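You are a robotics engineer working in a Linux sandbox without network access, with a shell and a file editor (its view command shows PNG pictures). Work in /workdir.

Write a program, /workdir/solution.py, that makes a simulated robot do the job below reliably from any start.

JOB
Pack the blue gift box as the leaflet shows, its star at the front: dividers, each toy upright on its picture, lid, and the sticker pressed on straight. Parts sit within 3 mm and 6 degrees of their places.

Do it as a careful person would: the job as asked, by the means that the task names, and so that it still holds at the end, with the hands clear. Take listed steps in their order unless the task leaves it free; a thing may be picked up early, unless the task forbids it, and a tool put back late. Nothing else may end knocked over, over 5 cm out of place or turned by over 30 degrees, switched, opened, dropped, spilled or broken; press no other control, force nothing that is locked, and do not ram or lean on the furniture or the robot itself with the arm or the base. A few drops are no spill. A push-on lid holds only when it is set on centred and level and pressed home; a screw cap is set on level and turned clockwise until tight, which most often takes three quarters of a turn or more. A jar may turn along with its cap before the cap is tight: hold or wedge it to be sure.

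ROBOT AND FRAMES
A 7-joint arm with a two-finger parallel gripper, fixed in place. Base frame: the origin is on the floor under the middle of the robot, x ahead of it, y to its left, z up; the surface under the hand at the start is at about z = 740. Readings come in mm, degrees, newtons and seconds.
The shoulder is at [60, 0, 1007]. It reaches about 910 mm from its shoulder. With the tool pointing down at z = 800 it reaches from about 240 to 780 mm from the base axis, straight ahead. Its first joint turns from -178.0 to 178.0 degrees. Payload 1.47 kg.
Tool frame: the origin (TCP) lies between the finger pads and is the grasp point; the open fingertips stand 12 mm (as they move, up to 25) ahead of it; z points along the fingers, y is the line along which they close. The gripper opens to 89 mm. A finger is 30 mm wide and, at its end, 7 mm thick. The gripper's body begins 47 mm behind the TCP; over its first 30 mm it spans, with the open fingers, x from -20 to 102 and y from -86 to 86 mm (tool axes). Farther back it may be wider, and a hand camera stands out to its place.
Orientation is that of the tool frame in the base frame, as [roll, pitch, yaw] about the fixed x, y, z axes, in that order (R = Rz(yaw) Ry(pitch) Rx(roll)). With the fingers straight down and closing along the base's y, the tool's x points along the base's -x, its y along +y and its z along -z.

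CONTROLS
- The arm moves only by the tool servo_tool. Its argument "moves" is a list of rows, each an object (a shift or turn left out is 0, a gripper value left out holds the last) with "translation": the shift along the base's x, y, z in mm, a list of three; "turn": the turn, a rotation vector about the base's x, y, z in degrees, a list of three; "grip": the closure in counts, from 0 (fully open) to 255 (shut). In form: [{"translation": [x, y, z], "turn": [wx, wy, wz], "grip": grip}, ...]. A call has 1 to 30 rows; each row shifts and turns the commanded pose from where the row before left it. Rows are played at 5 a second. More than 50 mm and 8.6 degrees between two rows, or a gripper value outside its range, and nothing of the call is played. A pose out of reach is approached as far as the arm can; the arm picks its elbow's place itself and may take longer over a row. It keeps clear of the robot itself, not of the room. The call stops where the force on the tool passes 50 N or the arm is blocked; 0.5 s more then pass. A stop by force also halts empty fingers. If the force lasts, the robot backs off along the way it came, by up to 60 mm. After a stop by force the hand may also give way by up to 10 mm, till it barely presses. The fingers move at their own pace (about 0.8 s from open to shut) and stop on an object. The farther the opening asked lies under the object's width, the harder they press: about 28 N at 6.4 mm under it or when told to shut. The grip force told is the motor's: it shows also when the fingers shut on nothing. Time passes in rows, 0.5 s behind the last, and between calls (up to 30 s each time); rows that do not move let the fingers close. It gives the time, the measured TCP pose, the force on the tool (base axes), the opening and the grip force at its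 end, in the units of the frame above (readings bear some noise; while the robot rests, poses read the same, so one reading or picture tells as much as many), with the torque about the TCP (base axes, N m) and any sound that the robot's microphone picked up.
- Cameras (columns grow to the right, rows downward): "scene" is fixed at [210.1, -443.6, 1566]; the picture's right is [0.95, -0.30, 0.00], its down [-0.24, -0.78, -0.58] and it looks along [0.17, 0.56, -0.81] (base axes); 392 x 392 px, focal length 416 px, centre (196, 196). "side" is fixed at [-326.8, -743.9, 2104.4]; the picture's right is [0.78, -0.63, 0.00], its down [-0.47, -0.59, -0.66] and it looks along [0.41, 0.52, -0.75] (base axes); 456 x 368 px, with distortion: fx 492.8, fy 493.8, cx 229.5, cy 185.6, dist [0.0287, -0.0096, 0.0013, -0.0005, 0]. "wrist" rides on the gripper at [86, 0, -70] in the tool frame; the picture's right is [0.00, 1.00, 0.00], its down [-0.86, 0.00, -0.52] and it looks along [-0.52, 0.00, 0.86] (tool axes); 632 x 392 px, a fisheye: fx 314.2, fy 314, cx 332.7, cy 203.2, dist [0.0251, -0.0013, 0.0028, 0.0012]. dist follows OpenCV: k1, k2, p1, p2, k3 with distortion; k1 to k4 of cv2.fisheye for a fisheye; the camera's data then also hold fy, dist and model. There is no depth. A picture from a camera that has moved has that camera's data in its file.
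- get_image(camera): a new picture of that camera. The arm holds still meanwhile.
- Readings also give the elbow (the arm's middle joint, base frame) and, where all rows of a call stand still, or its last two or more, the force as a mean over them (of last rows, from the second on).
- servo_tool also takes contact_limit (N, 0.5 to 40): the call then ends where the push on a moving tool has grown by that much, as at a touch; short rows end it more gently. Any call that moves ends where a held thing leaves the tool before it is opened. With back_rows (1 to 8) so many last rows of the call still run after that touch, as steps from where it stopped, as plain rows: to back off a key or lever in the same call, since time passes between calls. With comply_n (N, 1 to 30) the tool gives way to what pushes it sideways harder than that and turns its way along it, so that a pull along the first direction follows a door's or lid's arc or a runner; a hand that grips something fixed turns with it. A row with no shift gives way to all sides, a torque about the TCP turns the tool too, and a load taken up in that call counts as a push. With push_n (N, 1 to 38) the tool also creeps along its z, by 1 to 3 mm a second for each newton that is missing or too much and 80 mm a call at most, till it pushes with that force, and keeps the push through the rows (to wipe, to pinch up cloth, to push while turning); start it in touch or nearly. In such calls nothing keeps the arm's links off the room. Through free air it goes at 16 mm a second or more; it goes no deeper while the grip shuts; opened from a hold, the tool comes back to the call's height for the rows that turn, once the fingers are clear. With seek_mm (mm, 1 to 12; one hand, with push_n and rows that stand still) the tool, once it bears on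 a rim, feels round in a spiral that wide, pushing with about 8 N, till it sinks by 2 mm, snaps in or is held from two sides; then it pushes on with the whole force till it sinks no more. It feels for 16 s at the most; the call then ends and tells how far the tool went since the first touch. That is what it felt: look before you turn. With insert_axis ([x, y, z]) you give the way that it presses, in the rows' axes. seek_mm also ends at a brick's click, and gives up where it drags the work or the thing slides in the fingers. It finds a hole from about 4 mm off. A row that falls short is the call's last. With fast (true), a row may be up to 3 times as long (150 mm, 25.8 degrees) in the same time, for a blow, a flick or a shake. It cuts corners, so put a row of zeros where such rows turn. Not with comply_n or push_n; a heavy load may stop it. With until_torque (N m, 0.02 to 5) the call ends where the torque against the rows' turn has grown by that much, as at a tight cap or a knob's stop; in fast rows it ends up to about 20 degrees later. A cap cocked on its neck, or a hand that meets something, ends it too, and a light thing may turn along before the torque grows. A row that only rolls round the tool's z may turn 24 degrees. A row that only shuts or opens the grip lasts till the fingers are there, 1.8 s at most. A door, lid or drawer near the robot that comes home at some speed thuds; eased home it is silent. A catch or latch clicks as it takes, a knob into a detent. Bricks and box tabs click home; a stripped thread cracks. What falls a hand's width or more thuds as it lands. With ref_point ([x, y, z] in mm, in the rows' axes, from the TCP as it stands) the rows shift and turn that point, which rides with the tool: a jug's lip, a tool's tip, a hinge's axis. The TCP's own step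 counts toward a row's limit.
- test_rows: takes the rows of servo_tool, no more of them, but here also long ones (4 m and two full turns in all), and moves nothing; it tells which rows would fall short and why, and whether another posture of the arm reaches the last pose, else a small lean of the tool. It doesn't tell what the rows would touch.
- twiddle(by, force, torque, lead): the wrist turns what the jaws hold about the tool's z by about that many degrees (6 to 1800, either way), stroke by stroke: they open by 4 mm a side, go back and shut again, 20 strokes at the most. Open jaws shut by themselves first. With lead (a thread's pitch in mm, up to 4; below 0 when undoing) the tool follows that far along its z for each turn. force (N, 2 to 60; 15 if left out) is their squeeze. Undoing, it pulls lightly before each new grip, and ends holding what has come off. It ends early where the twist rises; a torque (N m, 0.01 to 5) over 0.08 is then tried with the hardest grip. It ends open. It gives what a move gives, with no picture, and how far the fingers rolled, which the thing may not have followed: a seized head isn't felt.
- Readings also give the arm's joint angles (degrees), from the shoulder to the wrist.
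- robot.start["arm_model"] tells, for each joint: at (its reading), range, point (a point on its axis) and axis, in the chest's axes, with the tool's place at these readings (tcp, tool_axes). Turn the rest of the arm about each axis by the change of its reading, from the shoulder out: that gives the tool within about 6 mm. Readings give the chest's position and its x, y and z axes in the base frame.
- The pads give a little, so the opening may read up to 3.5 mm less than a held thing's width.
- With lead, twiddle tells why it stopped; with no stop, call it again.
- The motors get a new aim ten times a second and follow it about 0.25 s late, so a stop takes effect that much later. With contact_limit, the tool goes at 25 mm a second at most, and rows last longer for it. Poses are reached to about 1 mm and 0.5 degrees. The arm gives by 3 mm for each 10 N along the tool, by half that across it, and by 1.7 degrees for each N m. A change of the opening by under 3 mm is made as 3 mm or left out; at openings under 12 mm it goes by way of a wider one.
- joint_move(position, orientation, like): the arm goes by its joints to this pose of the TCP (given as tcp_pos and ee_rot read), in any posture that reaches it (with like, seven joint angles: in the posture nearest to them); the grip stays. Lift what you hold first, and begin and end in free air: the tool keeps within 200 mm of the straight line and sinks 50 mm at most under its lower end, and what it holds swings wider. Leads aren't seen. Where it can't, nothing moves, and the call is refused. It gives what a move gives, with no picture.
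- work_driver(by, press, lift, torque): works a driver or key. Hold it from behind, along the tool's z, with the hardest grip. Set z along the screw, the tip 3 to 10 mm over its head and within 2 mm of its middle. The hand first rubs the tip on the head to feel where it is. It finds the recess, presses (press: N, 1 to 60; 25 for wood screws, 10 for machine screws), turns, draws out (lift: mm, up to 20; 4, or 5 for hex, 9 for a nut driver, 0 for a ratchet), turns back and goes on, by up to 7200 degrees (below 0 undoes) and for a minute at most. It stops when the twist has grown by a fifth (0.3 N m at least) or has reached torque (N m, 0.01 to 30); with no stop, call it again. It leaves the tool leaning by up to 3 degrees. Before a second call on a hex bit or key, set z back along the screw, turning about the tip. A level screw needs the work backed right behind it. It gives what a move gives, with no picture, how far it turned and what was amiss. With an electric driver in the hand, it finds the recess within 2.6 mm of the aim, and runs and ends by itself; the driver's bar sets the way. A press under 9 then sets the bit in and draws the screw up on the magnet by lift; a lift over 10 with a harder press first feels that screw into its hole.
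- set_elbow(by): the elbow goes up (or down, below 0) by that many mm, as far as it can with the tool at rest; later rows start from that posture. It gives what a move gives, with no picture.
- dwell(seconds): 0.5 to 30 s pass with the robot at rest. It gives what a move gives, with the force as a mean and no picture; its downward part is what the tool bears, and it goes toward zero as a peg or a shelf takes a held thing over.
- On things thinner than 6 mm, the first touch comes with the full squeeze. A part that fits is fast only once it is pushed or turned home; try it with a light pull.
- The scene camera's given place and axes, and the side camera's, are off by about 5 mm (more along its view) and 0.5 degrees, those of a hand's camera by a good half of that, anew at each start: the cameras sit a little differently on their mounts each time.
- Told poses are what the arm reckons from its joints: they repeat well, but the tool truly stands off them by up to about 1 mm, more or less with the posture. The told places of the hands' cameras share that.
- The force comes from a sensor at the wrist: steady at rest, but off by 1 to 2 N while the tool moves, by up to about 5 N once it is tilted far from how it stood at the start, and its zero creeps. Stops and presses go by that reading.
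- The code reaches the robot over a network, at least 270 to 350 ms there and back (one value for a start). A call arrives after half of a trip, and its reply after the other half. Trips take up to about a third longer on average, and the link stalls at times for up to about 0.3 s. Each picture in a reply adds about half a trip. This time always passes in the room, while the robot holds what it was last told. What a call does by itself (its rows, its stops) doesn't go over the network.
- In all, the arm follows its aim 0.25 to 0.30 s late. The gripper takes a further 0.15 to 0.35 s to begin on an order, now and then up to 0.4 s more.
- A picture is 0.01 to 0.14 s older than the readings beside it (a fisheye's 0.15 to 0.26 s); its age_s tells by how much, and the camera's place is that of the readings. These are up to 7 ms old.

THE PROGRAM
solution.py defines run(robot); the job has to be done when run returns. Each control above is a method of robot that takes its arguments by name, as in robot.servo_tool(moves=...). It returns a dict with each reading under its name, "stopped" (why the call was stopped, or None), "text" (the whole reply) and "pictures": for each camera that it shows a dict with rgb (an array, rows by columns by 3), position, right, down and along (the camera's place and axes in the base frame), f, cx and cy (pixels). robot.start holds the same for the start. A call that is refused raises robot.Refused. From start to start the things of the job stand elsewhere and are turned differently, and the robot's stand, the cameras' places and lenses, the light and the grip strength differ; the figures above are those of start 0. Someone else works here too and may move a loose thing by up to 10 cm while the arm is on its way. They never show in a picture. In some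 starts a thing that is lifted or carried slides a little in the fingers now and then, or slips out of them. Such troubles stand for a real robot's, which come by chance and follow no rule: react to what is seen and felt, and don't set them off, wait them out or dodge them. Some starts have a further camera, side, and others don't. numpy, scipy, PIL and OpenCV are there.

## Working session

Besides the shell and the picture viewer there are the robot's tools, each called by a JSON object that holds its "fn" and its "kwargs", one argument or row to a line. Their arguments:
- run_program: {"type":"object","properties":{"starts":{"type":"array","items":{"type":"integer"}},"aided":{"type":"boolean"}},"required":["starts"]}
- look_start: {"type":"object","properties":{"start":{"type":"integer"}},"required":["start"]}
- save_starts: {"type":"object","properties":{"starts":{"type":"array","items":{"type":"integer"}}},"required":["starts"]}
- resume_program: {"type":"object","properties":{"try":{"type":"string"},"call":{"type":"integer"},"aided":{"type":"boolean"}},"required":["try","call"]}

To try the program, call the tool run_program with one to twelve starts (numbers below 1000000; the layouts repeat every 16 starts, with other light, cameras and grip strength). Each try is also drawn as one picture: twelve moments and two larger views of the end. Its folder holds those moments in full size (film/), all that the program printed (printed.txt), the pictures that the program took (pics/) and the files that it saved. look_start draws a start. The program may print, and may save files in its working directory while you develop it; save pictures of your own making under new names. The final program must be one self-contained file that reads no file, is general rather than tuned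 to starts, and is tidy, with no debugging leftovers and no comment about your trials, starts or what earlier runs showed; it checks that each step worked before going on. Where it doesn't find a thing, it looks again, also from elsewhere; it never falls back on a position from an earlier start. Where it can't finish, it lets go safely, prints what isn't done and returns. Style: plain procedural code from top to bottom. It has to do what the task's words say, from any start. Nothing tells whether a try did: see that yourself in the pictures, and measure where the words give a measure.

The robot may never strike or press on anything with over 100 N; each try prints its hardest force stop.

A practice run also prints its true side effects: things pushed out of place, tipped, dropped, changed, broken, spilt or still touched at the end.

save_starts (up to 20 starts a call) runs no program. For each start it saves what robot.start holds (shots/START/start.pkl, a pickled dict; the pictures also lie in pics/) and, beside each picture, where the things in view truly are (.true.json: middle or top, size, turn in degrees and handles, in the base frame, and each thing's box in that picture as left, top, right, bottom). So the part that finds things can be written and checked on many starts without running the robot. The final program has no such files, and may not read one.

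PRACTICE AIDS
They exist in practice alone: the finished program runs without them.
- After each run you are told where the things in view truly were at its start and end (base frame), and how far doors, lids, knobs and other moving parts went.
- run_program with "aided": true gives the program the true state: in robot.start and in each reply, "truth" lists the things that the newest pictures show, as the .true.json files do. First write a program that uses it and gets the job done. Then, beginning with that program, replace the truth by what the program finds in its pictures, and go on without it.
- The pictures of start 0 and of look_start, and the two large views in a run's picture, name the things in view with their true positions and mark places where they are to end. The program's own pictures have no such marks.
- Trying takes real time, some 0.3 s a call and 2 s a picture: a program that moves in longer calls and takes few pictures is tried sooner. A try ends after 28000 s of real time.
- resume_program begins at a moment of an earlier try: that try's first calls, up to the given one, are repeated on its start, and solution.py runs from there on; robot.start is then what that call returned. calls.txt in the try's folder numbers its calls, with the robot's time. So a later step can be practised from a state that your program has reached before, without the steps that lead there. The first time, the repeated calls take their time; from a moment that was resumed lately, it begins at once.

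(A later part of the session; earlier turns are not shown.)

```bash
cd /workdir; ls; cat mk.sh; wc -l src/*.py; cat src/a_head.py src/b_vision.py
```

```text
__pycache__
common_x.py
dev
ex1.py
ex2.py
ex3.py
ex4.py
ex5.py
ex6.py
ex7.py
final_fallback1.py
final_fallback2.py
mk.sh
mont.py
pics
runs
shots
solution.py
src
src_bak1
src_bak2
src_bak3
src_bak4
src_bak5
src_bak6
start0
truth_tab.py
v
#!/bin/bash
cd /workdir; cat src/{a_head,b_vision,c_find,c_loose,d_move,e_plan,e_steps,f_mend,f_main}.py "$@" > solution.py; python3 -m py_compile solution.py; wc -l solution.py
   83 src/a_head.py
  357 src/b_vision.py
  237 src/c_find.py
  152 src/c_loose.py
  146 src/d_move.py
  181 src/e_plan.py
  494 src/e_steps.py
   40 src/f_main.py
  210 src/f_mend.py
 1900 total
"""Packs the blue gift box: dividers, nine toys, lid and sticker.

Everything is found with the wrist camera. Lengths are in mm and angles in degrees.
A pose is a pair (place, axes) in the base frame.
"""
from functools import partial
from itertools import product

import cv2
import numpy as np
from scipy.optimize import linear_sum_assignment
from scipy.spatial.transform import Rotation

UP = np.array([0.0, 0.0, 1.0])
SHOULDER = np.array([60.0, 0.0, 1007.0])
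CAMERA = np.array([86.2, 0.0, -70.25]), Rotation.from_euler('ZX', [90, -31.15], True).as_matrix()

# Colour classes: log(R/G), log(G/B) and log brightness against the table, then their spreads.
COLOURS = {
    'wood': (0.12, 0.27, 0.0, 0.04, 0.06, 0.35),
    'white': (0.0, 0.07, 0.25, 0.04, 0.07, 0.4),
    'dark': (-0.05, -0.05, -1.05, 0.07, 0.09, 0.35),
    'blue': (-0.26, -0.5, -0.45, 0.13, 0.15, 0.5),
    'yellow': (0.19, 1.0, 0.0, 0.06, 0.35, 0.45),
    'red': (0.98, 0.12, -0.5, 0.25, 0.12, 0.5),
    'green': (-0.65, 0.5, -0.5, 0.2, 0.12, 0.5),
    'teal': (-0.7, 0.02, -0.3, 0.25, 0.09, 0.5),
    'purple': (0.32, -0.44, -0.45, 0.09, 0.14, 0.4),
    'pink': (0.46, -0.2, 0.05, 0.12, 0.08, 0.4),
    'orange': (0.58, 0.72, -0.1, 0.1, 0.18, 0.4),
    'brown': (0.31, 0.35, -0.55, 0.06, 0.12, 0.35),
}
CLASS = {name: k for k, name in enumerate(COLOURS)}

# Toys are turned shapes: (height, radius) along the outline and (upper height, colour) of the bands.
TOYS = {
    'skittle': ([(0, 11.8), (11, 15), (30.5, 7.5), (38, 7), (40, 8.2), (44, 8.7), (47.5, 7.8), (50, 5.4), (53, 1)],
                [(35, 'red'), (38.5, 'white'), (54, 'red')]),
    'tree': ([(0, 13.6), (6, 13.6), (6.1, 18), (20, 10.5), (21.5, 14.5), (34, 8.3), (36, 9), (45, 9), (53, 0.5)],
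             [(6, 'brown'), (54, 'green')]),
    'rocket': ([(0, 17), (13, 11), (42, 11), (48, 7), (53, 1)],
               [(13, 'red'), (42, 'blue'), (54, 'white')]),
    'bell': ([(0, 18.5), (8, 13.5), (22, 11.5), (27, 6), (29, 5), (37, 6.3), (47, 6.3), (51, 3)],
             [(29, 'yellow'), (54, 'brown')]),
    'lighthouse': ([(0, 16), (35, 11), (35.1, 8.7), (45, 8.7), (45.1, 9.7), (52.5, 0.5)],
                   [(11.5, 'white'), (19.5, 'red'), (35.1, 'white'), (45, 'yellow'), (54, 'dark')]),
    'toadstool': ([(0, 12.5), (33, 8), (33.1, 16), (40, 16), (48.5, 8), (52, 1)],
                  [(33, 'white'), (54, 'orange')]),
    'drum': ([(0, 16), (5.5, 16), (5.6, 14.3), (40.5, 14.3), (40.6, 16), (45.3, 16), (45.4, 13.5), (46.3, 13.5)],
             [(5.5, 'yellow'), (40.5, 'purple'), (45.4, 'yellow'), (54, 'white')]),
    'cupcake': ([(0, 12), (19.5, 16.5), (19.6, 17.3), (29.5, 16.7), (31, 12), (41, 10.5), (43.5, 4), (47, 4.8), (52.5, 1)],
                [(19.5, 'white'), (44, 'pink'), (54, 'red')]),
    'tower': ([(0, 15.3), (6, 15.3), (8, 11.5), (36, 11.5), (36.1, 14), (45, 14), (45.1, 11), (53, 0.5)],
              [(36, 'teal'), (45.1, 'white'), (54, 'teal')]),
}
# Dividers: length, colour, and place in the box (x, y, yaw).
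DIVIDERS = {'back divider': (169, 'white', (0, 24.75, 0)), 'front divider': (169, 'white', (0, -24.75, 0)),
            'right divider': (151, 'yellow', (27.75, 0, 90)), 'left divider': (151, 'yellow', (-27.75, 0, 90))}
CELLS = [(x, y) for y in (49.5, 0, -49.5) for x in (55.5, 0, -55.5)]
# How far above a toy's foot the fingertips take it.
GRIP_HEIGHT = {'drum': 41.0, 'tower': 40.0, 'toadstool': 38.0}
STICKER_HEIGHT = 75.5
# Half the length and width of the ground that things cover.
FOOTPRINTS = {'box': (88, 79), 'lid': (92, 83), 'sticker': (20, 20), 'leaflet': (200, 150), **dict.fromkeys(DIVIDERS, (90, 8))}

# Spreads of a fit (shift and turn in the thing's own axes) for a thing that stands on something level.
STANDING = (15, 15, 0, 0, 0, 8)
# How far the hand can pitch before more than its fingertips touch the table.
PITCHES = (-55, 47)

W = {'table': 740.0, 'mount': np.zeros(6), 'wood': np.array([150.0, 132.0, 100.0]),
     'seen': {}, 'home': {}, 'fallen': set(), 'failed': [], 'closed': False, 'miss': np.zeros(3)}
ARM = {}
LOAD = {}


class Trouble(Exception):
    """A step did not work out."""


def require(fine, trouble):
    if not fine:
        raise Trouble(trouble)


# ---------------------------------------------------------------- geometry

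def turn(vector):
    return Rotation.from_rotvec(vector, degrees=True).as_matrix()


def about_z(angle):
    return turn(angle * UP)


def unit(v):
    return v / np.linalg.norm(v, axis=-1, keepdims=True)


def wrap(angle):
    return (angle + 180) % 360 - 180


def heading(v):
    return np.degrees(np.arctan2(v[1], v[0]))


def bearing(place):
    return heading(place - SHOULDER)


def tilt(pose):
    return np.degrees(np.arccos(np.clip(pose[1][2, 2], -1, 1)))


def upright(x, y, height, yaw=0.0):
    return np.array([x, y, W['table'] + height]), about_z(yaw)


def outward(pose, points):
    """Points of a pose's own frame, in the base frame."""
    return np.asarray(points, float) @ pose[1].T + pose[0]


def inward(pose, points):
    return (np.asarray(points, float) - pose[0]) @ pose[1]


def compose(pose, local):
    return outward(pose, local[0]), pose[1] @ local[1]


def inverse(pose):
    return -pose[0] @ pose[1], pose[1].T


def turned(pose, vector):
    return pose[0], pose[1] @ turn(vector)


def raised(pose, height):
    return pose[0] + height * UP, pose[1]


def apart(a, b):
    """The distance and the angle between two poses."""
    return np.linalg.norm(a[0] - b[0]), np.degrees(Rotation.from_matrix(a[1] @ b[1].T).magnitude())


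def nudged(pose, change):
    """The pose after a shift and a turn in its own axes."""
    return outward(pose, change[:3]), pose[1] @ turn(change[3:6])


def grid(xs, ys, zs=(0,)):
    return np.stack(np.meshgrid(xs, ys, zs, indexing='ij'), -1).reshape(-1, 3).astype(float)


def tip_reach(width):
    """How far the fingertips stand ahead of the TCP."""
    return np.interp(width, [0, 6, 11, 22, 33, 44, 67, 89], [24.4, 25.1, 25.4, 25.4, 24.9, 23.7, 19.6, 12.2])


# ---------------------------------------------------------------- pictures

def eye(view):
    return compose(nudged(view['tool'], W['mount']), CAMERA)


def project(view, points):
    q = inward(eye(view), points)
    off = np.hypot(q[..., 0], q[..., 1]) + 1e-9
    angle = np.minimum(np.arctan2(off, q[..., 2]), 1.4)
    bent = angle * np.polyval(view['lens'], angle * angle)
    return q[..., :2] * (bent / off)[..., None] * view['focal'] + view['centre']


def sample(image, pixels):
    flat = pixels.reshape(-1, 2)
    padded = np.resize(flat, (len(flat) // 1024 + 1, 1024, 2)).astype(np.float32)
    values = cv2.remap(image, padded, None, cv2.INTER_LINEAR)
    return values.reshape((-1,) + image.shape[2:])[:len(flat)].reshape(pixels.shape[:-1] + image.shape[2:])


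def features(rgb):
    logs = np.log(np.maximum(rgb, 0) + 10)
    return np.stack([logs[..., 0] - logs[..., 1], logs[..., 1] - logs[..., 2], np.log(rgb.mean(-1) + 10)], -1)


def sharpened(rgb):
    """Gives each pixel the colour of its calmest neighbour, so that few mixed colours stay along the edges."""
    unrest = sum(cv2.Sobel(rgb, -1, k, 1 - k) ** 2 for k in (0, 1)).sum(-1)
    shifts = [(i, j) for i in (0, -1, 1) for j in (0, -1, 1)]
    calmest = np.argmin([np.roll(unrest, shift, (0, 1)) for shift in shifts], axis=0)
    return np.choose(calmest[..., None], [np.roll(rgb, shift, (0, 1)) for shift in shifts])


def make_view(picture, width):
    """A picture with its camera, a likelihood map for each colour class and a mask of what the fingers leave free."""
    axes = Rotation.from_matrix(np.array([picture['right'], picture['down'], picture['along']]).T).as_matrix()
    tool = compose((np.array(picture['position'], float), axes), inverse(CAMERA))
    view = {'tool': tool,
            'lens': np.append(np.array(picture['dist'][:4])[::-1], 1.0),
            'focal': np.array([picture['f'], picture['fy']]),
            'centre': np.array([picture['cx'], picture['cy']]) - 0.5}
    rgb = cv2.GaussianBlur(picture['rgb'].astype(np.float32), (0, 0), 0.6)
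    raw = features(rgb)
    wood = (abs(raw[..., 0] - 0.13) < 0.11) & (abs(raw[..., 1] - 0.31) < 0.13) & (rgb[..., 1] > 55)
    if wood.mean() > 0.03:
        W['wood'] = np.median(rgb[wood], axis=0)
    view['rgb'] = rgb * (np.array([150, 132, 100]) / W['wood']).astype(np.float32)
    seen = features(sharpened(view['rgb'])) - np.float32([0, 0, np.log(137)])
    table = np.float32(list(COLOURS.values()))
    odds = np.array([(1 + (((seen - row[:3]) / row[3:]) ** 2).sum(-1) / 5) ** -4 / row[3:].prod() ** 0.5
                     for row in table])
    free = np.ones(rgb.shape[:2], np.uint8)
    tip = tip_reach(width)
    for side in (-1, 1):
        for inner, outer, ahead in ((-0.5, 8.5, 0), (0, 14, 16), (0, 30, 36)):
            part = grid((-18, 17), side * (width / 2 + np.array([inner, outer])), (tip + 1 - ahead, -47))
            hull = cv2.convexHull(np.round(project(view, outward(tool, part))).astype(np.int32))
            cv2.fillConvexPoly(free, hull, 0)
    view['free'] = (free * (rgb.max(-1) > 4)).astype(np.float32)
    view['class'] = (odds / odds.sum(0)).astype(np.float32)
    return view


# ---------------------------------------------------------------- fitting edges

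def edge(start, end, out, colour, step=4.0):
    """Rows (point, tangent, outward direction, class) along a straight edge that has the colour inside."""
    start, end = np.array(start, float), np.array(end, float)
    count = max(3, int(np.linalg.norm(end - start) / step))
    points = start + (np.arange(count)[:, None] + 0.5) / count * (end - start)
    return np.hstack([points, np.tile([*unit(end - start), *out, CLASS[colour]], (count, 1))])


def block_outline(low, high, colour, camera, step=4.0):
    """The outline of a block as it is seen from a camera place given in the block's frame."""
    ends, rows = np.array([low, high], float), []
    for along in range(3):
        a, b = (along + 1) % 3, (along + 2) % 3
        for i, j in ((0, 0), (0, 1), (1, 0), (1, 1)):
            corners = ends.copy()
            corners[:, a], corners[:, b] = ends[i, a], ends[j, b]
            out = np.zeros(3)
            out[a], out[b] = 2 * i - 1, 2 * j - 1
            facing = (camera - corners[0]) * out > 0
            if facing[a] != facing[b]:
                rows.append(edge(corners[0], corners[1], out, colour, step))
    return np.vstack(rows)


def find_edges(view, pose, rows, reach):
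    """Seeks each edge point up to reach pixels across its edge. Gives those found and how many are in sight."""
    points = outward(pose, rows[:, :3])
    pixels = project(view, points)
    tangent = unit(project(view, points + 0.2 * rows[:, 3:6] @ pose[1].T) - pixels)
    normal = tangent[:, ::-1] * [1, -1]
    normal *= np.sign(((project(view, points + 0.2 * rows[:, 6:9] @ pose[1].T) - pixels) * normal).sum(1))[:, None]
    steps = np.arange(-reach - 2, reach + 2.1, 0.5)
    line = pixels[:, None] + steps[:, None] * normal[:, None]
    inside = np.zeros(line.shape[:2])
    for k in np.unique(rows[:, 9]).astype(int):
        inside[rows[:, 9] == k] = sample(view['class'][k], line[rows[:, 9] == k])
    free = sample(view['free'], line) > 0.99
    drop = (inside[:, :-8] + inside[:, 1:-7] - inside[:, 7:-1] - inside[:, 8:]) / 2 * free[:, :-8] * free[:, 8:]
    best = (drop * (1 - 0.3 * (steps[4:-4] / reach) ** 2)).argmax(1)
    found = drop[np.arange(len(rows)), best] > 0.4
    offset = steps[4:-4][best]
    near = np.arange(-2.5, 2.6, 0.5)
    for _ in range(2):
        colours = sample(view['rgb'], pixels[:, None] + (offset[:, None] + near)[..., None] * normal[:, None])
        contrast = colours[:, :2].mean(1) - colours[:, -2:].mean(1)
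        slope = np.maximum((-np.diff(colours, axis=1) * contrast[:, None]).sum(2), 0) ** 2 + 1e-9
        offset = offset + slope @ (near[1:] - 0.25) / slope.sum(1)
    in_sight = free[:, len(steps) // 2].sum()
    return rows[found, :3], (pixels + offset[:, None] * normal)[found], normal[found], in_sight


def robust_solve(residuals, x, spread, scale):
    """Gauss-Newton on pixel residuals that leaves outliers aside. spread is the prior; 0 fixes a value."""
    free = np.flatnonzero(spread)
    x = x.copy()
    for _ in range(4):
        r = residuals(x)
        slope = np.array([(residuals(x + 0.05 * np.eye(len(x))[k]) - r) / 0.05 for k in free]).T
        weight = 1 / (1 + (r / scale) ** 2) ** 2
        normal = slope.T @ (slope * weight[:, None]) + np.diag(1 / spread[free] ** 2)
        x[free] -= np.linalg.solve(normal, slope.T @ (weight * r) + x[free] / spread[free] ** 2)
    return x, residuals(x)


def fit_edges(views, model, pose, spread, reach=12):
    """Fits a pose to edges. model(camera place) gives them; spread has six more values to fit the camera's mount.

    Gives the pose and the share of the edges in sight that agree with it.
    """
    spread = np.array(spread, float)
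    mount = W['mount'].copy()
    x = np.zeros(len(spread))

    def placed(values):
        if len(values) > 6:
            W['mount'] = mount + values[6:]
        return nudged(pose, values)

    def residuals(values):
        now = placed(values)
        return np.concatenate([((project(view, outward(now, points)) - pixels) * normals).sum(1)
                               for view, (points, pixels, normals, _) in zip(views, hits)])

    for limit in (reach, reach, reach / 2, 3, 2):
        now = placed(x)
        hits = [find_edges(view, now, model(inward(now, eye(view)[0])), round(limit)) for view in views]
        x, errors = robust_solve(residuals, x, spread, limit / 2)
    return placed(x), (abs(errors) < 1.2).sum() / max(sum(hit[3] for hit in hits), 10)


# ---------------------------------------------------------------- matching colours

def toy_rings(kind, step=15):
    """Rings along a toy's outline, about its middle, and the class of each band between two of them."""
    outline, bands = np.array(TOYS[kind][0]), TOYS[kind][1]
    tops = np.array([top for top, _ in bands])
    heights = np.union1d(outline[:, 0], tops[:-1])
    circle = np.array([about_z(angle)[:, 0] for angle in range(0, 360, step)])
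    rings = np.interp(heights, *outline.T)[:, None, None] * circle + (heights - 26)[:, None, None] * UP
    return rings, [CLASS[bands[k][1]] for k in np.searchsorted(tops, heights[1:] - 0.01)]


def toy_foot(kind, pose):
    """The height of a toy's lowest point."""
    return outward(pose, toy_rings(kind)[0])[..., 2].min()


def unhidden(camera, places, points, kind, margin):
    """Which points, seen at or about places, no wall and no divider of another kind hides from a camera."""
    screens = [(compose(W['seen'][name], (about_z(yaw) @ [0, aside, height], about_z(yaw))), 2 * half + 6, height)
               for name, x, y, height in (('box', 85, 76, 62), ('lid', 90, 81, 22)) if name in W['seen']
               for yaw, half, aside in ((0, x, y), (90, y, x), (180, x, y), (270, y, x))]
    screens += [(pose, DIVIDERS[name][0], 36) for name, pose in W['seen'].items() if name in DIVIDERS and name != kind]
    clear = np.ones(len(points), bool)
    for pose, length, height in screens:
        source, ends, aims = (inward(pose, one) for one in (camera, places, points))
        x, _, z = (source + (aims - source) * source[1] / (source[1] - aims[:, [1]] + 1e-9)).T
        behind = ends[..., 1] * np.sign(source[1]) < margin
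        clear &= ~behind | (abs(x) > length / 2 + margin) | (abs(z + height / 2) > height / 2 + margin)
    return clear


def window(view, place, size):
    """The part of a view about a place, at size mm to a pixel: what each class gains and weighs at each pixel."""
    camera = eye(view)[0]
    axes = np.linalg.svd((place - camera)[None])[2][[1, 2]]
    axes = np.vstack([axes, unit(place - camera)]).T
    span = np.arange(-55, 55, size)
    points = place + grid(span, span)[:, [1, 0]] @ axes[:, :2].T
    pixels = project(view, points)
    weights = sample(view['free'], pixels) * unhidden(camera, place, points, None, 0)
    weights = weights * np.where(np.arange(len(CLASS)) == CLASS['white'], 0.4, 1.0)[:, None]
    shown = np.array([sample(layer, pixels) for layer in view['class']])
    # In the shade blue looks dark, so dark pixels don't speak against blue.
    unsure = np.outer(np.arange(len(CLASS)) == CLASS['blue'], shown[CLASS['dark']])
    gains, weights = (2 * shown - 1 + unsure) * weights, (1 - unsure) * weights
    return {'eye': (camera, axes), 'focal': np.linalg.norm(place - camera) / size, 'centre': 55 / size,
            'shape': (len(span), len(span)), 'gains': gains, 'weights': weights}


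def cover(rings, classes, pose, part):
    """Paints a toy into a window. Gives, for each class, what it gains there and the weight of the pixels it covers."""
    seen = inward(part['eye'], outward(pose, rings))
    pixels = np.int32(16 * (seen[..., :2] / seen[..., 2:] * part['focal'] + part['centre']))
    canvas = np.zeros(part['shape'], np.uint8)
    middles = (rings[1:, 0, 2] + rings[:-1, 0, 2]) / 2
    for k in np.argsort(-abs(middles - inward(pose, part['eye'][0])[2])):
        cv2.fillConvexPoly(canvas, cv2.convexHull(pixels[k:k + 2].reshape(-1, 2)), classes[k], shift=4)
    painted = np.flatnonzero(canvas)
    where = canvas.ravel()[painted], painted
    return np.array([np.bincount(where[0], part[name][where], len(CLASS)) for name in ('gains', 'weights')])


def main_colours(kind):
    return sorted({colour for _, colour in TOYS[kind][1]} - {'white', 'brown', 'dark'})


def likeness(views, kind, pose):
    """How well the views show each one of a toy's colours at a pose, from 0 to 1."""
    gains, weights = sum(cover(*toy_rings(kind), pose, window(view, pose[0], 1.0)) for view in views)
    shares = (gains + weights + 2) / (2 * weights + 40)
    return np.exp(np.average(np.log(shares), weights=np.sqrt(weights) + 40 * np.isin(list(CLASS), main_colours(kind))))


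def fit_toy(views, kind, pose, spread, size=0.5):
    """Moves a toy, within the spread in its own axes, until it covers its colours. Gives the pose and the agreement."""
    spread = np.array(spread, float)
    rings, classes = toy_rings(kind)
    parts = [window(view, pose[0], size) for view in views]
    moves = np.diag([1, 1, 1, 2.5, 2.5, 2.5])[spread > 0]
    pairs = [a + sign * b for k, a in enumerate(moves) for b in moves[:k] for sign in (-1, 1)]
    moves = np.vstack([moves] + pairs)

    def worth(change):
        now = nudged(pose, change)
        gain, weight = sum(cover(rings, classes, now, part) for part in parts).sum(1) * size ** 2
        gain -= 50 * max(W['table'] - 1 - outward(now, rings)[..., 2].min(), 0) ** 2
        return gain - 5 * ((change / np.maximum(spread, 1e-6)) ** 2).sum(), gain / max(weight, 300 * len(views))

    x = np.zeros(6)
    best = worth(x)
    for step in size * np.array([8, 4, 2, 1, 0.5]):
        for _ in range(10):
            before = best
            for change in np.vstack([moves, -moves]):
                tried = worth(x + step * change)
                if tried[0] > best[0]:
                    x, best = x + step * change, tried
            if best is before:
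                break
    return nudged(pose, x), best[1]


def centre_toy(view, kind, pose):
    """Seen from straight above, a standing toy is a set of circles. Gives the pose at their centre, and their roundness."""
    camera = eye(view)[0]
    widest = max(radius * (camera[2] - pose[0][2]) / (camera[2] - pose[0][2] + 26 - height)
                 for height, radius in TOYS[kind][0])
    spokes = np.array([about_z(angle)[:, 0] for angle in range(0, 360, 10)])
    logs = np.log(view['rgb'] + 10)
    place = pose[0]
    for step, count in ((1.0, 9), (0.3, 4), (0.1, 3)):
        places = place + step * grid(range(-count, count + 1), range(-count, count + 1))
        circles = np.arange(3, widest + 2.5, max(step, 0.4))[:, None, None] * spokes
        slopes = np.diff(sample(logs, project(view, places[:, None, None] + circles)), axis=1)
        slopes /= np.linalg.norm(slopes, axis=-1, keepdims=True) + 0.1 * max(step, 0.4)
        even = (slopes.mean(2) ** 2).sum((1, 2))
        roundness = even / ((slopes ** 2).mean(2).sum((1, 2)) + 1e-9)
        best = (even * roundness).argmax()
        place = places[best]
    return (place, pose[1]), roundness[best]
```

```bash
cd /workdir; cat src/c_find.py src/c_loose.py
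```

```text
# ---------------------------------------------------------------- models

def lid_edges(camera):
    rows = [block_outline((-92, -83, 0), (92, 83, 22), 'blue', camera)]
    for a in (-1, 1):
        for b in (-1, 1):
            rows.append(edge((a * 8.25, b * 25, 22), (a * 8.25, b * 80, 22), (-a, 0, 0), 'blue'))
            rows.append(edge((a * 58, b * 8.25, 22), (a * 89, b * 8.25, 22), (0, -b, 0), 'blue'))
    rows = np.vstack(rows)
    return rows[(abs(rows[:, 0]) > 8) & (abs(rows[:, 1]) > 8)]


def box_edges(camera):
    if W['closed']:
        rows = lid_edges(camera - 44 * UP)
        return rows[rows[:, 2] > 1] + np.append(44 * UP, np.zeros(7))
    return block_outline((-88, -79, 0), (88, 79, 62), 'blue', camera)


def divider_edges(kind, camera):
    """The rim of a divider's top edge, about the middle of that edge. From close by, only the camera's end of it."""
    length, colour, _ = DIVIDERS[kind]
    end = length / 2
    rows = [edge((1 - end, 1.5 * side, 0), (end - 1, 1.5 * side, 0), (0, side, 0), colour, 2) for side in (-1, 1)]
    rows += [edge((side * end, -0.8, 0), (side * end, 0.8, 0), (side, 0, 0), colour, 0.16) for side in (-1, 1)]
    rows = np.vstack(rows)
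    return rows if camera[2] > 130 else rows[rows[:, 0] * np.sign(camera[0]) > end - 10]


def plate_edges(kind, pose, camera):
    """The outline of a divider that lies at about this pose, as far as nothing hides it."""
    length, colour, _ = DIVIDERS[kind]
    rows = block_outline((-length / 2, -1.5, -36), (length / 2, 1.5, 0), colour, camera, 2)
    points = outward(pose, rows[:, :3])
    return rows[unhidden(outward(pose, camera), points, points, kind, 4) | (np.arange(len(rows)) == 0)]


def sticker_edges(camera):
    rows = [edge((22 * a, low, 0), (22 * a, high, 0), (a, 0, 0), 'white', 2) for a in (-1, 1)
            for low, high in ((-27, -6), (7, 27))]
    return np.vstack(rows + [edge((-21, 28 * b, 0), (21, 28 * b, 0), (0, b, 0), 'white', 2) for b in (-1, 1)])


def laid_edges(camera):
    """On the lid the sticker ends where the blue begins; its printed frame can't be taken for that."""
    rows = sticker_edges(camera)
    return np.hstack([rows[:, :6], -rows[:, 6:9], np.full((len(rows), 1), CLASS['blue'])])


def free_end_edges(camera):
    """The end of the sticker that lies on the lid first. It draws back a little when the rest is laid down."""
    rows = laid_edges(camera)
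    return rows[rows[:, 1] > 0] + 0.7 * np.eye(10)[1]


def frame_marks(x, y):
    return np.vstack([grid(np.arange(-x, x, 3), (-y, y)), grid((-x, x), np.arange(-y, y, 3))])


def pattern(kind):
    """How a thing looks from above: a height, the span of yaws, and (marks, classes, weight) terms."""
    if kind == 'box' and W['closed']:
        return 65, *pattern('lid')[1:]
    if kind == 'box':
        return 55, 180, [(frame_marks(86, 77), ['blue'], 0.6),
                         (grid(range(-60, 61, 6), range(-54, 55, 6)), ['white'], 0.5)]
    if kind == 'lid':
        cross = np.vstack([grid(range(-84, 85, 3), (-3, 3)), grid((-3, 3), range(-75, 76, 3))])
        quarters = grid(np.r_[-84:-17:6, 18:85:6], np.r_[-78:-17:6, 18:79:6])
        return 22, 180, [(quarters, ['blue'], 0.6), (cross, ['yellow'], 0.4), (frame_marks(102, 93), ['blue'], -0.4)]
    if kind == 'sticker':
        feeder = np.vstack([grid(range(-39, 40, 6), range(36, 80, 6)), grid((-39, -30, 30, 39), range(12, 36, 6))])
        return STICKER_HEIGHT, 360, [(frame_marks(18, 24), ['white', 'pink'], 0.4), (feeder, ['dark'], 0.4),
                                     (grid(range(-12, 13, 3), range(-21, -2, 3)), ['pink'], 0.6),
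                                     (grid((-33, 33), range(-27, -8, 3)), ['white'], -0.3)]
    if kind == 'leaflet':
        xs = range(-200, 201, 6)
        sheet, foot = grid(xs, range(6, 120, 6)), grid(xs, (3, 6, 9))
        table = np.vstack([grid(xs, (-12, -9, -6)), grid(np.r_[-245:-215:3, 215:245:3], (0, 6, 12))])
        return 0, 360, [(sheet, ['white', 'blue'], 0.6), (sheet, ['blue'], 5.0), (foot, ['white'], 0.6), (table, ['wood'], 0.8)]
    if kind in DIVIDERS:
        length, colour, _ = DIVIDERS[kind]
        xs = np.arange(6 - length / 2, length / 2 - 5, 3)
        return 41, 180, [(grid(xs, (0,)), [colour], 1.0), (grid(xs, (-12, 12)), ['white', 'blue', 'dark'], -1.0),
                         (grid(xs, (-6, 6)), [colour], -0.4),
                         (grid((-length / 2 - 8, length / 2 + 8), (0,)), [colour], -0.2)]
    colours = sorted({colour for _, colour in TOYS[kind][1]})
    disc, ring = grid(range(-15, 16, 3), range(-15, 16, 3)), frame_marks(33, 33)
    terms = [(disc, [colour], 8.0) for colour in main_colours(kind)]
    return 26, 1, terms + [(disc, colours, 0.6), (ring, colours, -0.6), (ring, ['wood'], 0.6)]


# ---------------------------------------------------------------- searching

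def ranked(found):
    """Pairs of something and its score, the best first."""
    return sorted(found, key=lambda one: -one[1])


def share(view, names):
    """How likely each pixel is to have one of these colours."""
    return sum(view['class'][CLASS[name]] for name in names)


def clearness(view, points):
    """How well a view shows these points: near, steep and free of the fingers."""
    way = eye(view)[0] - points
    distance = np.linalg.norm(way, axis=-1)
    return sample(view['free'], project(view, points)) * (way[..., 2] / distance) ** 2 * (300 / distance) ** 2


def best_views(views, point, count):
    spots = point + grid((-25, 0, 25), (-25, 0, 25))
    return sorted(views, key=lambda view: -clearness(view, spots).min())[:count]


def scan(views, kind, count, taken=()):
    """The likeliest places of a thing on a plan of the table that is made from the views."""
    height, span, terms = pattern(kind)
    xs = np.arange(-840, 840, 3.0)
    plan = grid(xs + 60, xs, (W['table'] + height,)).reshape(len(xs), len(xs), 3)
    weights = [clearness(view, plan) ** 3 for view in views]
    pixels = [project(view, plan) for view in views]
    layers = [sum(w * sample(share(view, names), at) for view, w, at in zip(views, weights, pixels))
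              / (sum(weights) + 1e-4) for _, names, _ in terms]
    layers = [cv2.GaussianBlur(layer.astype(np.float32), (0, 0), 0.5) for layer in layers]
    best, yaws = np.full(plan.shape[:2], -1.0), np.zeros(plan.shape[:2])
    for yaw in np.arange(0, span, 2.5 if kind in DIVIDERS else 6):
        score = 0
        for (marks, _, weight), layer in zip(terms, layers):
            cells = np.round(marks @ about_z(yaw).T / 3).astype(int)[:, :2]
            half = abs(cells).max()
            kernel = np.zeros((2 * half + 1,) * 2, np.float32)
            np.add.at(kernel, tuple((cells + half).T), weight / len(marks))
            score = score + np.minimum(cv2.filter2D(layer, -1, kernel), 1 if weight <= 1 else 0.6 / (len(terms) - 3))
        yaws[score > best] = yaw
        best = np.maximum(best, score)
    best[np.hypot(xs[:, None], xs) > 840] = -1
    for pose, half in taken:
        best[(abs(inward(pose, plan)[..., :2]) < half).all(-1)] = -1
    found = []
    for _ in range(count):
        i, j = np.unravel_index(best.argmax(), best.shape)
        found.append(((plan[i, j].copy(), about_z(yaws[i, j])), best[i, j]))
        near = abs(inward(found[-1][0], plan))
        best[(near[..., 0] < (120 if kind in DIVIDERS else 27)) & (near[..., 1] < 27)] = -1
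    return found


def within_box(place):
    return (abs(inward(W['seen']['box'], place)[:2]) < (85, 76)).all()


def refit_toy(view, kind, pose):
    rough, agreement = fit_toy([view], kind, pose, (15, 15, 0, 0, 0, 0))
    if agreement > 0.25 and apart(rough, pose)[0] > 6:
        return rough
    pose, roundness = centre_toy(view, kind, pose)
    return pose if roundness > 0.42 and (agreement > 0.25 or within_box(pose[0])) else None


def refit_divider(view, kind, pose):
    """Its two ends tell where a standing divider is along its length, and whether it is down in its rack."""
    model = partial(divider_edges, kind)
    pose, agreement = ranked(fit_edges([view], model, (outward(pose, (shift, 0, 0)), pose[1]), (15, 15, 6, 0, 0, 8), 16)
                             for shift in sorted(range(-48, 49, 12), key=abs))[0]
    if abs(pose[0][2] - W['table'] - 41) < 4:
        pose, agreement = fit_edges([view], model, upright(*pose[0][:2], 41, heading(pose[1][:, 0])), STANDING, 8)
    return pose if agreement > 0.75 else None


def refit(view, kind, pose, spread=STANDING, reach=16):
    """The pose of a thing after fitting it to a view, or None where that doesn't show it there."""
    if kind in TOYS:
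        return refit_toy(view, kind, pose)
    if kind in DIVIDERS and spread == STANDING:
        return refit_divider(view, kind, pose)
    models = {'box': box_edges, 'lid': lid_edges, 'sticker': sticker_edges, 'laid': laid_edges, 'free end': free_end_edges}
    pose, agreement = fit_edges([view], models.get(kind, partial(divider_edges, kind)), pose, spread, reach)
    return pose if agreement > 0.5 else None


def seek(views, kind, taken=()):
    """Where the views show a thing on the table, the likeliest place first."""
    found = []
    for pose, score in scan(views, kind, 6 if kind in TOYS else 3, taken):
        near = best_views(views, pose[0], 2)
        if kind in TOYS:
            fits = [fit_toy([view], kind, pose, (15, 15, 0, 0, 0, 0), 1.0) for view in near]
            pose, agreement = ranked(fits)[0]
            score = (score + agreement) / 2 - 0.13
        elif kind in ('box', 'lid') and score > 0.45:
            base = outward(pose, (0, 0, W['table'] - pose[0][2]))
            fits = [fit_edges(near, box_edges if kind == 'box' else lid_edges, (base, pose[1] @ about_z(yaw)),
                              (15, 15, 2, 0, 0, 8), 14) for yaw in (0, 90)]
            pose, score = ranked(fits)[0]
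        if score > 0.3:
            found.append((pose, score))
    return ranked(found)


def match(view, points, classes):
    """For each set of points, how well their colours agree with the view, from -1 to 1."""
    pixels = project(view, points)
    gain = np.full(pixels.shape[:-1], -1.0)
    for k in np.unique(classes):
        gain[..., classes == k] += 2 * sample(view['class'][k], pixels[..., classes == k, :])
    weight = np.where(classes == CLASS['white'], 0.4, 1.0)
    return gain * sample(view['free'], pixels) @ weight / weight.sum()


def floor_picture(kind):
    """Marks on a toy's picture, about the middle of its cell, and their classes."""
    outline, bands = TOYS[kind]
    spots = grid(range(-18, 19), range(1, 53))
    spots = spots[abs(spots[:, 0]) < np.interp(spots[:, 1], *np.array(outline).T, right=0)]
    band = np.searchsorted([top for top, _ in bands], spots[:, 1])
    return (spots - [0, 26.5, 0]) * 0.735 + 4 * UP, np.array([CLASS[colour] for _, colour in bands])[band]


def read_floor(views, box):
    """The box's pose with its star at the front, and the cell whose picture shows each toy."""
    floor_view = best_views(views, box[0], 1)[0]
    readings = []
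    for yaw in (0, 180):
        pose = box[0], box[1] @ about_z(yaw)
        scores = [match(floor_view, outward(pose, [marks + [x, y, 0] for x, y in CELLS]), classes)
                  for marks, classes in map(floor_picture, TOYS)]
        _, cells = linear_sum_assignment(scores, maximize=True)
        star = outward(pose, grid(range(-4, 5, 2), (-79,), range(24, 43, 2)))
        shown = [sample(view['class'][CLASS['yellow']] * view['free'], project(view, star)).mean()
                 for view in views if inward(pose, eye(view)[0])[1] < -160]
        readings.append((np.array(scores)[range(9), cells].mean() + max(shown, default=0), pose, cells))
    _, pose, cells = max(readings, key=lambda reading: reading[0])
    return pose, {kind: CELLS[cell] for cell, kind in sorted(zip(cells, TOYS))}


# ---------------------------------------------------------------- things that lie or lean in any way

def any_toy_pose(views, kind, place):
    """The best fit of a toy about the first view's line of sight to a place, and its score. In doubt it stands."""
    rings, classes = toy_rings(kind)
    camera = eye(views[0])[0]
    leans = [about_z(yaw) @ turn([0, lean, 0]) for lean, step in ((0, 360), (45, 45), (90, 30), (135, 45), (180, 360))
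             for yaw in range(0, 360, step)]

    def rated(poses, spot):
        parts = [window(view, spot, 2.0) for view in views]
        return [(pose, sum(cover(rings[:, ::2], classes, pose, part)[0].sum() for part in parts)) for pose in poses]

    starts = []
    for height in (14, 32, 50, 70, 95):
        spot = place + (camera - place) * (W['table'] + height - place[2]) / (camera[2] - place[2])
        starts += rated([(spot + shift * axes[:, 2], axes) for axes in leans for shift in (-7, 7)], spot)
    fits = [fit_toy(views, kind, pose, (20, 20, 20, 40, 40, 0), 1.5)[0] for pose, _ in ranked(starts)[:5]]
    pose = ranked(rated([fit], fit[0])[0] for fit in fits)[0][0]
    pose, agreement = fit_toy(views, kind, pose, (20, 20, 20, 40, 40, 0), 0.7)
    score = np.sqrt(max(agreement, 0.05) * likeness(views, kind, pose)) * (toy_foot(kind, pose) < W['table'] + 82)
    standing = fit_toy(views, kind, upright(*pose[0][:2], 26 + 4 * within_box(pose[0])), (20, 20, 0, 0, 0, 0), 1.0)[0]
    (_, gain), (_, standing_gain) = rated([pose, standing], pose[0])
    return standing if standing_gain > 0.82 * gain else pose, score


def hunt(views, terms, near, wobble):
    """The poses about a place that put marks on their colours, by a random search."""
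    random = np.random.default_rng(0)
    middle = terms[0][0].mean(0)

    def worth(x):
        axes = Rotation.from_euler('xyz', x[:, 3:], True).as_matrix()
        score = np.zeros(len(x))
        for (marks, _, weight), layer in zip(terms, layers):
            points = x[:, None, :3] + (marks - middle) @ axes.transpose(0, 2, 1)
            score += weight * np.mean([sample(one, project(view, points)) for view, one in zip(views, layer)], (0, 2))
            score -= 0.02 * (weight > 0) * np.maximum(W['table'] - points[..., 2].min(1), 0)
        return score

    x = random.uniform(-1, 1, (30000, 6)) * [100, 100, 48, wobble, 60, 90] + [*near[:2], W['table'] + 50, 0, 0, 0]
    for blur, keep, rounds in ((6, 1500, 50), (3, 600, 80), (1.5, 150, 80)):
        layers = [[cv2.GaussianBlur(share(view, names) * view['free'] + 0.4 * (1 - view['free']), (0, 0), blur)
                   for view in views] for _, names, _ in terms]
        x = x[np.argsort(-worth(x))[:keep]]
        scores = worth(x)
        for _ in range(rounds):
            tried = x + random.normal(0, blur, x.shape) * [1, 1, 1, 3, 0.7, 0.7] * random.uniform(0.3, 1.6, (keep, 1))
            gained = worth(tried)
            x[gained > scores], scores = tried[gained > scores], np.maximum(gained, scores)
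    found = []
    for one, score in ranked(zip(x, scores)):
        axes = Rotation.from_euler('xyz', one[3:], True).as_matrix()
        pose = one[:3] - axes @ middle, axes
        if all(np.greater(apart(pose, other), (6, 15)).any() for other, _ in found):
            found.append((pose, score))
    return found[:4]


def other_edge(divider):
    return nudged(divider, np.array([0, 0, -36, 180, 0, 0]))


def slot_contrast(views, kind, pose):
    """How much more the faces show slots where a divider at this pose has them than at its other edge."""
    def shown(view, heights):
        slots = grid((-aside, aside), (0,), heights)[:, None]
        inside, beside = (np.log(sample(view['rgb'], project(view, outward(pose, slots + grid(xs, (0,))))) + 10)
                          for xs in (np.linspace(-1.5, 1.5, 5), (-6, 6)))
        return np.linalg.norm(inside - beside.mean(1, keepdims=True), axis=-1).max(1).mean()

    aside, sign = (27.75, 1) if DIVIDERS[kind][0] > 160 else (24.75, -1)
    return sign * np.mean([shown(view, (-5, -8, -11)) - shown(view, (-25, -28, -31)) for view in views])


def stamp(view, points, size):
    """A mask of the pixels about some points."""
    rows, columns = view['free'].shape
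    hits = np.histogram2d(*project(view, points).T, (np.arange(columns + 1) - 0.5, np.arange(rows + 1) - 0.5))[0].T
    return cv2.dilate(np.uint8(hits > 0), np.ones((size, size))) > 0


def divider_face(kind, step):
    half = DIVIDERS[kind][0] / 2
    return grid(np.arange(step / 2 - half, half, step), (0,), np.arange(step / 2 - 36, 0, step))


def without_lookalikes(view, kind):
    """The view without what else has a divider's colour: its twin, the box's lining and all that reaches the border."""
    colour, box = DIVIDERS[kind][1], W['seen']['box']
    known = np.zeros(view['free'].shape, bool)
    for name, pose in W['seen'].items():
        if name in DIVIDERS and name != kind and DIVIDERS[name][1] == colour:
            known |= stamp(view, outward(pose, divider_face(name, 1.5)), 7)
    if colour == 'white':
        pictures = np.vstack([marks[classes != CLASS['white']] + [*W['cells'][toy], 0]
                              for toy, (marks, classes) in zip(TOYS, map(floor_picture, TOYS))])
        opening = grid(range(-85, 86), range(-76, 77), (62,))
        known |= stamp(view, outward(box, opening), 3) & ~stamp(view, outward(box, pictures), 3)
        labels = cv2.connectedComponents(cv2.dilate(np.uint8((share(view, [colour]) > 0.4) & ~known), np.ones((5, 5))))[1]
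        border = np.concatenate([labels[0], labels[-1], labels[:, 0], labels[:, -1]])
        known |= np.isin(labels, border[border > 0])
    return dict(view, free=view['free'] * ~known)


def face_share(views, kind, pose):
    """How much of a divider's face, where the views show it, has its colour."""
    face = outward(pose, divider_face(kind, 3))
    coloured = total = 0
    for view in views:
        camera, pixels = eye(view)[0], project(view, face)
        weights = sample(view['free'], pixels) * unhidden(camera, face, face, kind, 0)
        weights = weights * abs(unit(face - camera) @ pose[1][:, 1])
        coloured, total = coloured + weights @ sample(share(view, [DIVIDERS[kind][1]]), pixels), total + weights.sum()
    return coloured / (total + 60)


def any_divider_pose(views, kind, place):
    length, colour, _ = DIVIDERS[kind]
    xs = np.linspace(3 - length / 2, length / 2 - 3, 12)
    halo = np.vstack([grid(xs[::2], (0,), (-42, 6)), grid(xs[1::2], (-7, 7), (-18,)),
                      grid((-length / 2 - 6, length / 2 + 6), (0,), range(-30, -5, 6))])
    terms = [(grid(xs, (0,), (-4, -18, -32)), [colour], 1.0), (halo, [colour], -0.7)]
    telling = [without_lookalikes(view, kind) for view in views]
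    fits = []
    for pose, _ in hunt(telling, terms, place, 90):
        pose, agreement = fit_edges(telling, partial(plate_edges, kind, pose), pose, (8, 8, 8, 15, 8, 8), 8)
        pose = pose if slot_contrast(views, kind, pose) > 0 else other_edge(pose)
        fits.append((pose, np.sqrt(agreement) * face_share(telling, kind, pose)))
    return ranked(fits)[0]


def any_lid_pose(views, kind, place):
    terms = [(marks[::5] + 22 * UP, names, weight) for marks, names, weight in pattern(kind)[2]]
    return ranked(fit_edges(views, lid_edges, turned(pose, yaw * UP), (10, 10, 15, 8, 8, 8), 14)
                  for pose, _ in hunt(views, terms, place, 50) for yaw in (0, 90))[0]


def on_table(place):
    """True for a place in front of the robot and of the leaflet, and no higher than things can lie."""
    behind = (abs(inward(W['seen']['leaflet'], place)[:2]) < (260, 140)).all()
    return (200 < np.hypot(*(place - SHOULDER)[:2]) < 830 and -60 < bearing(place) < 120
            and place[2] < W['table'] + 115 and not behind)


def any_pose(views, kind, place):
    """The likeliest pose of a toy, a divider or the lid near a place, and its score."""
    finder = any_toy_pose if kind in TOYS else any_divider_pose if kind in DIVIDERS else any_lid_pose
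    pose, score = finder(best_views(views, place, 4), kind, place)
    return pose, score * on_table(pose[0])
```

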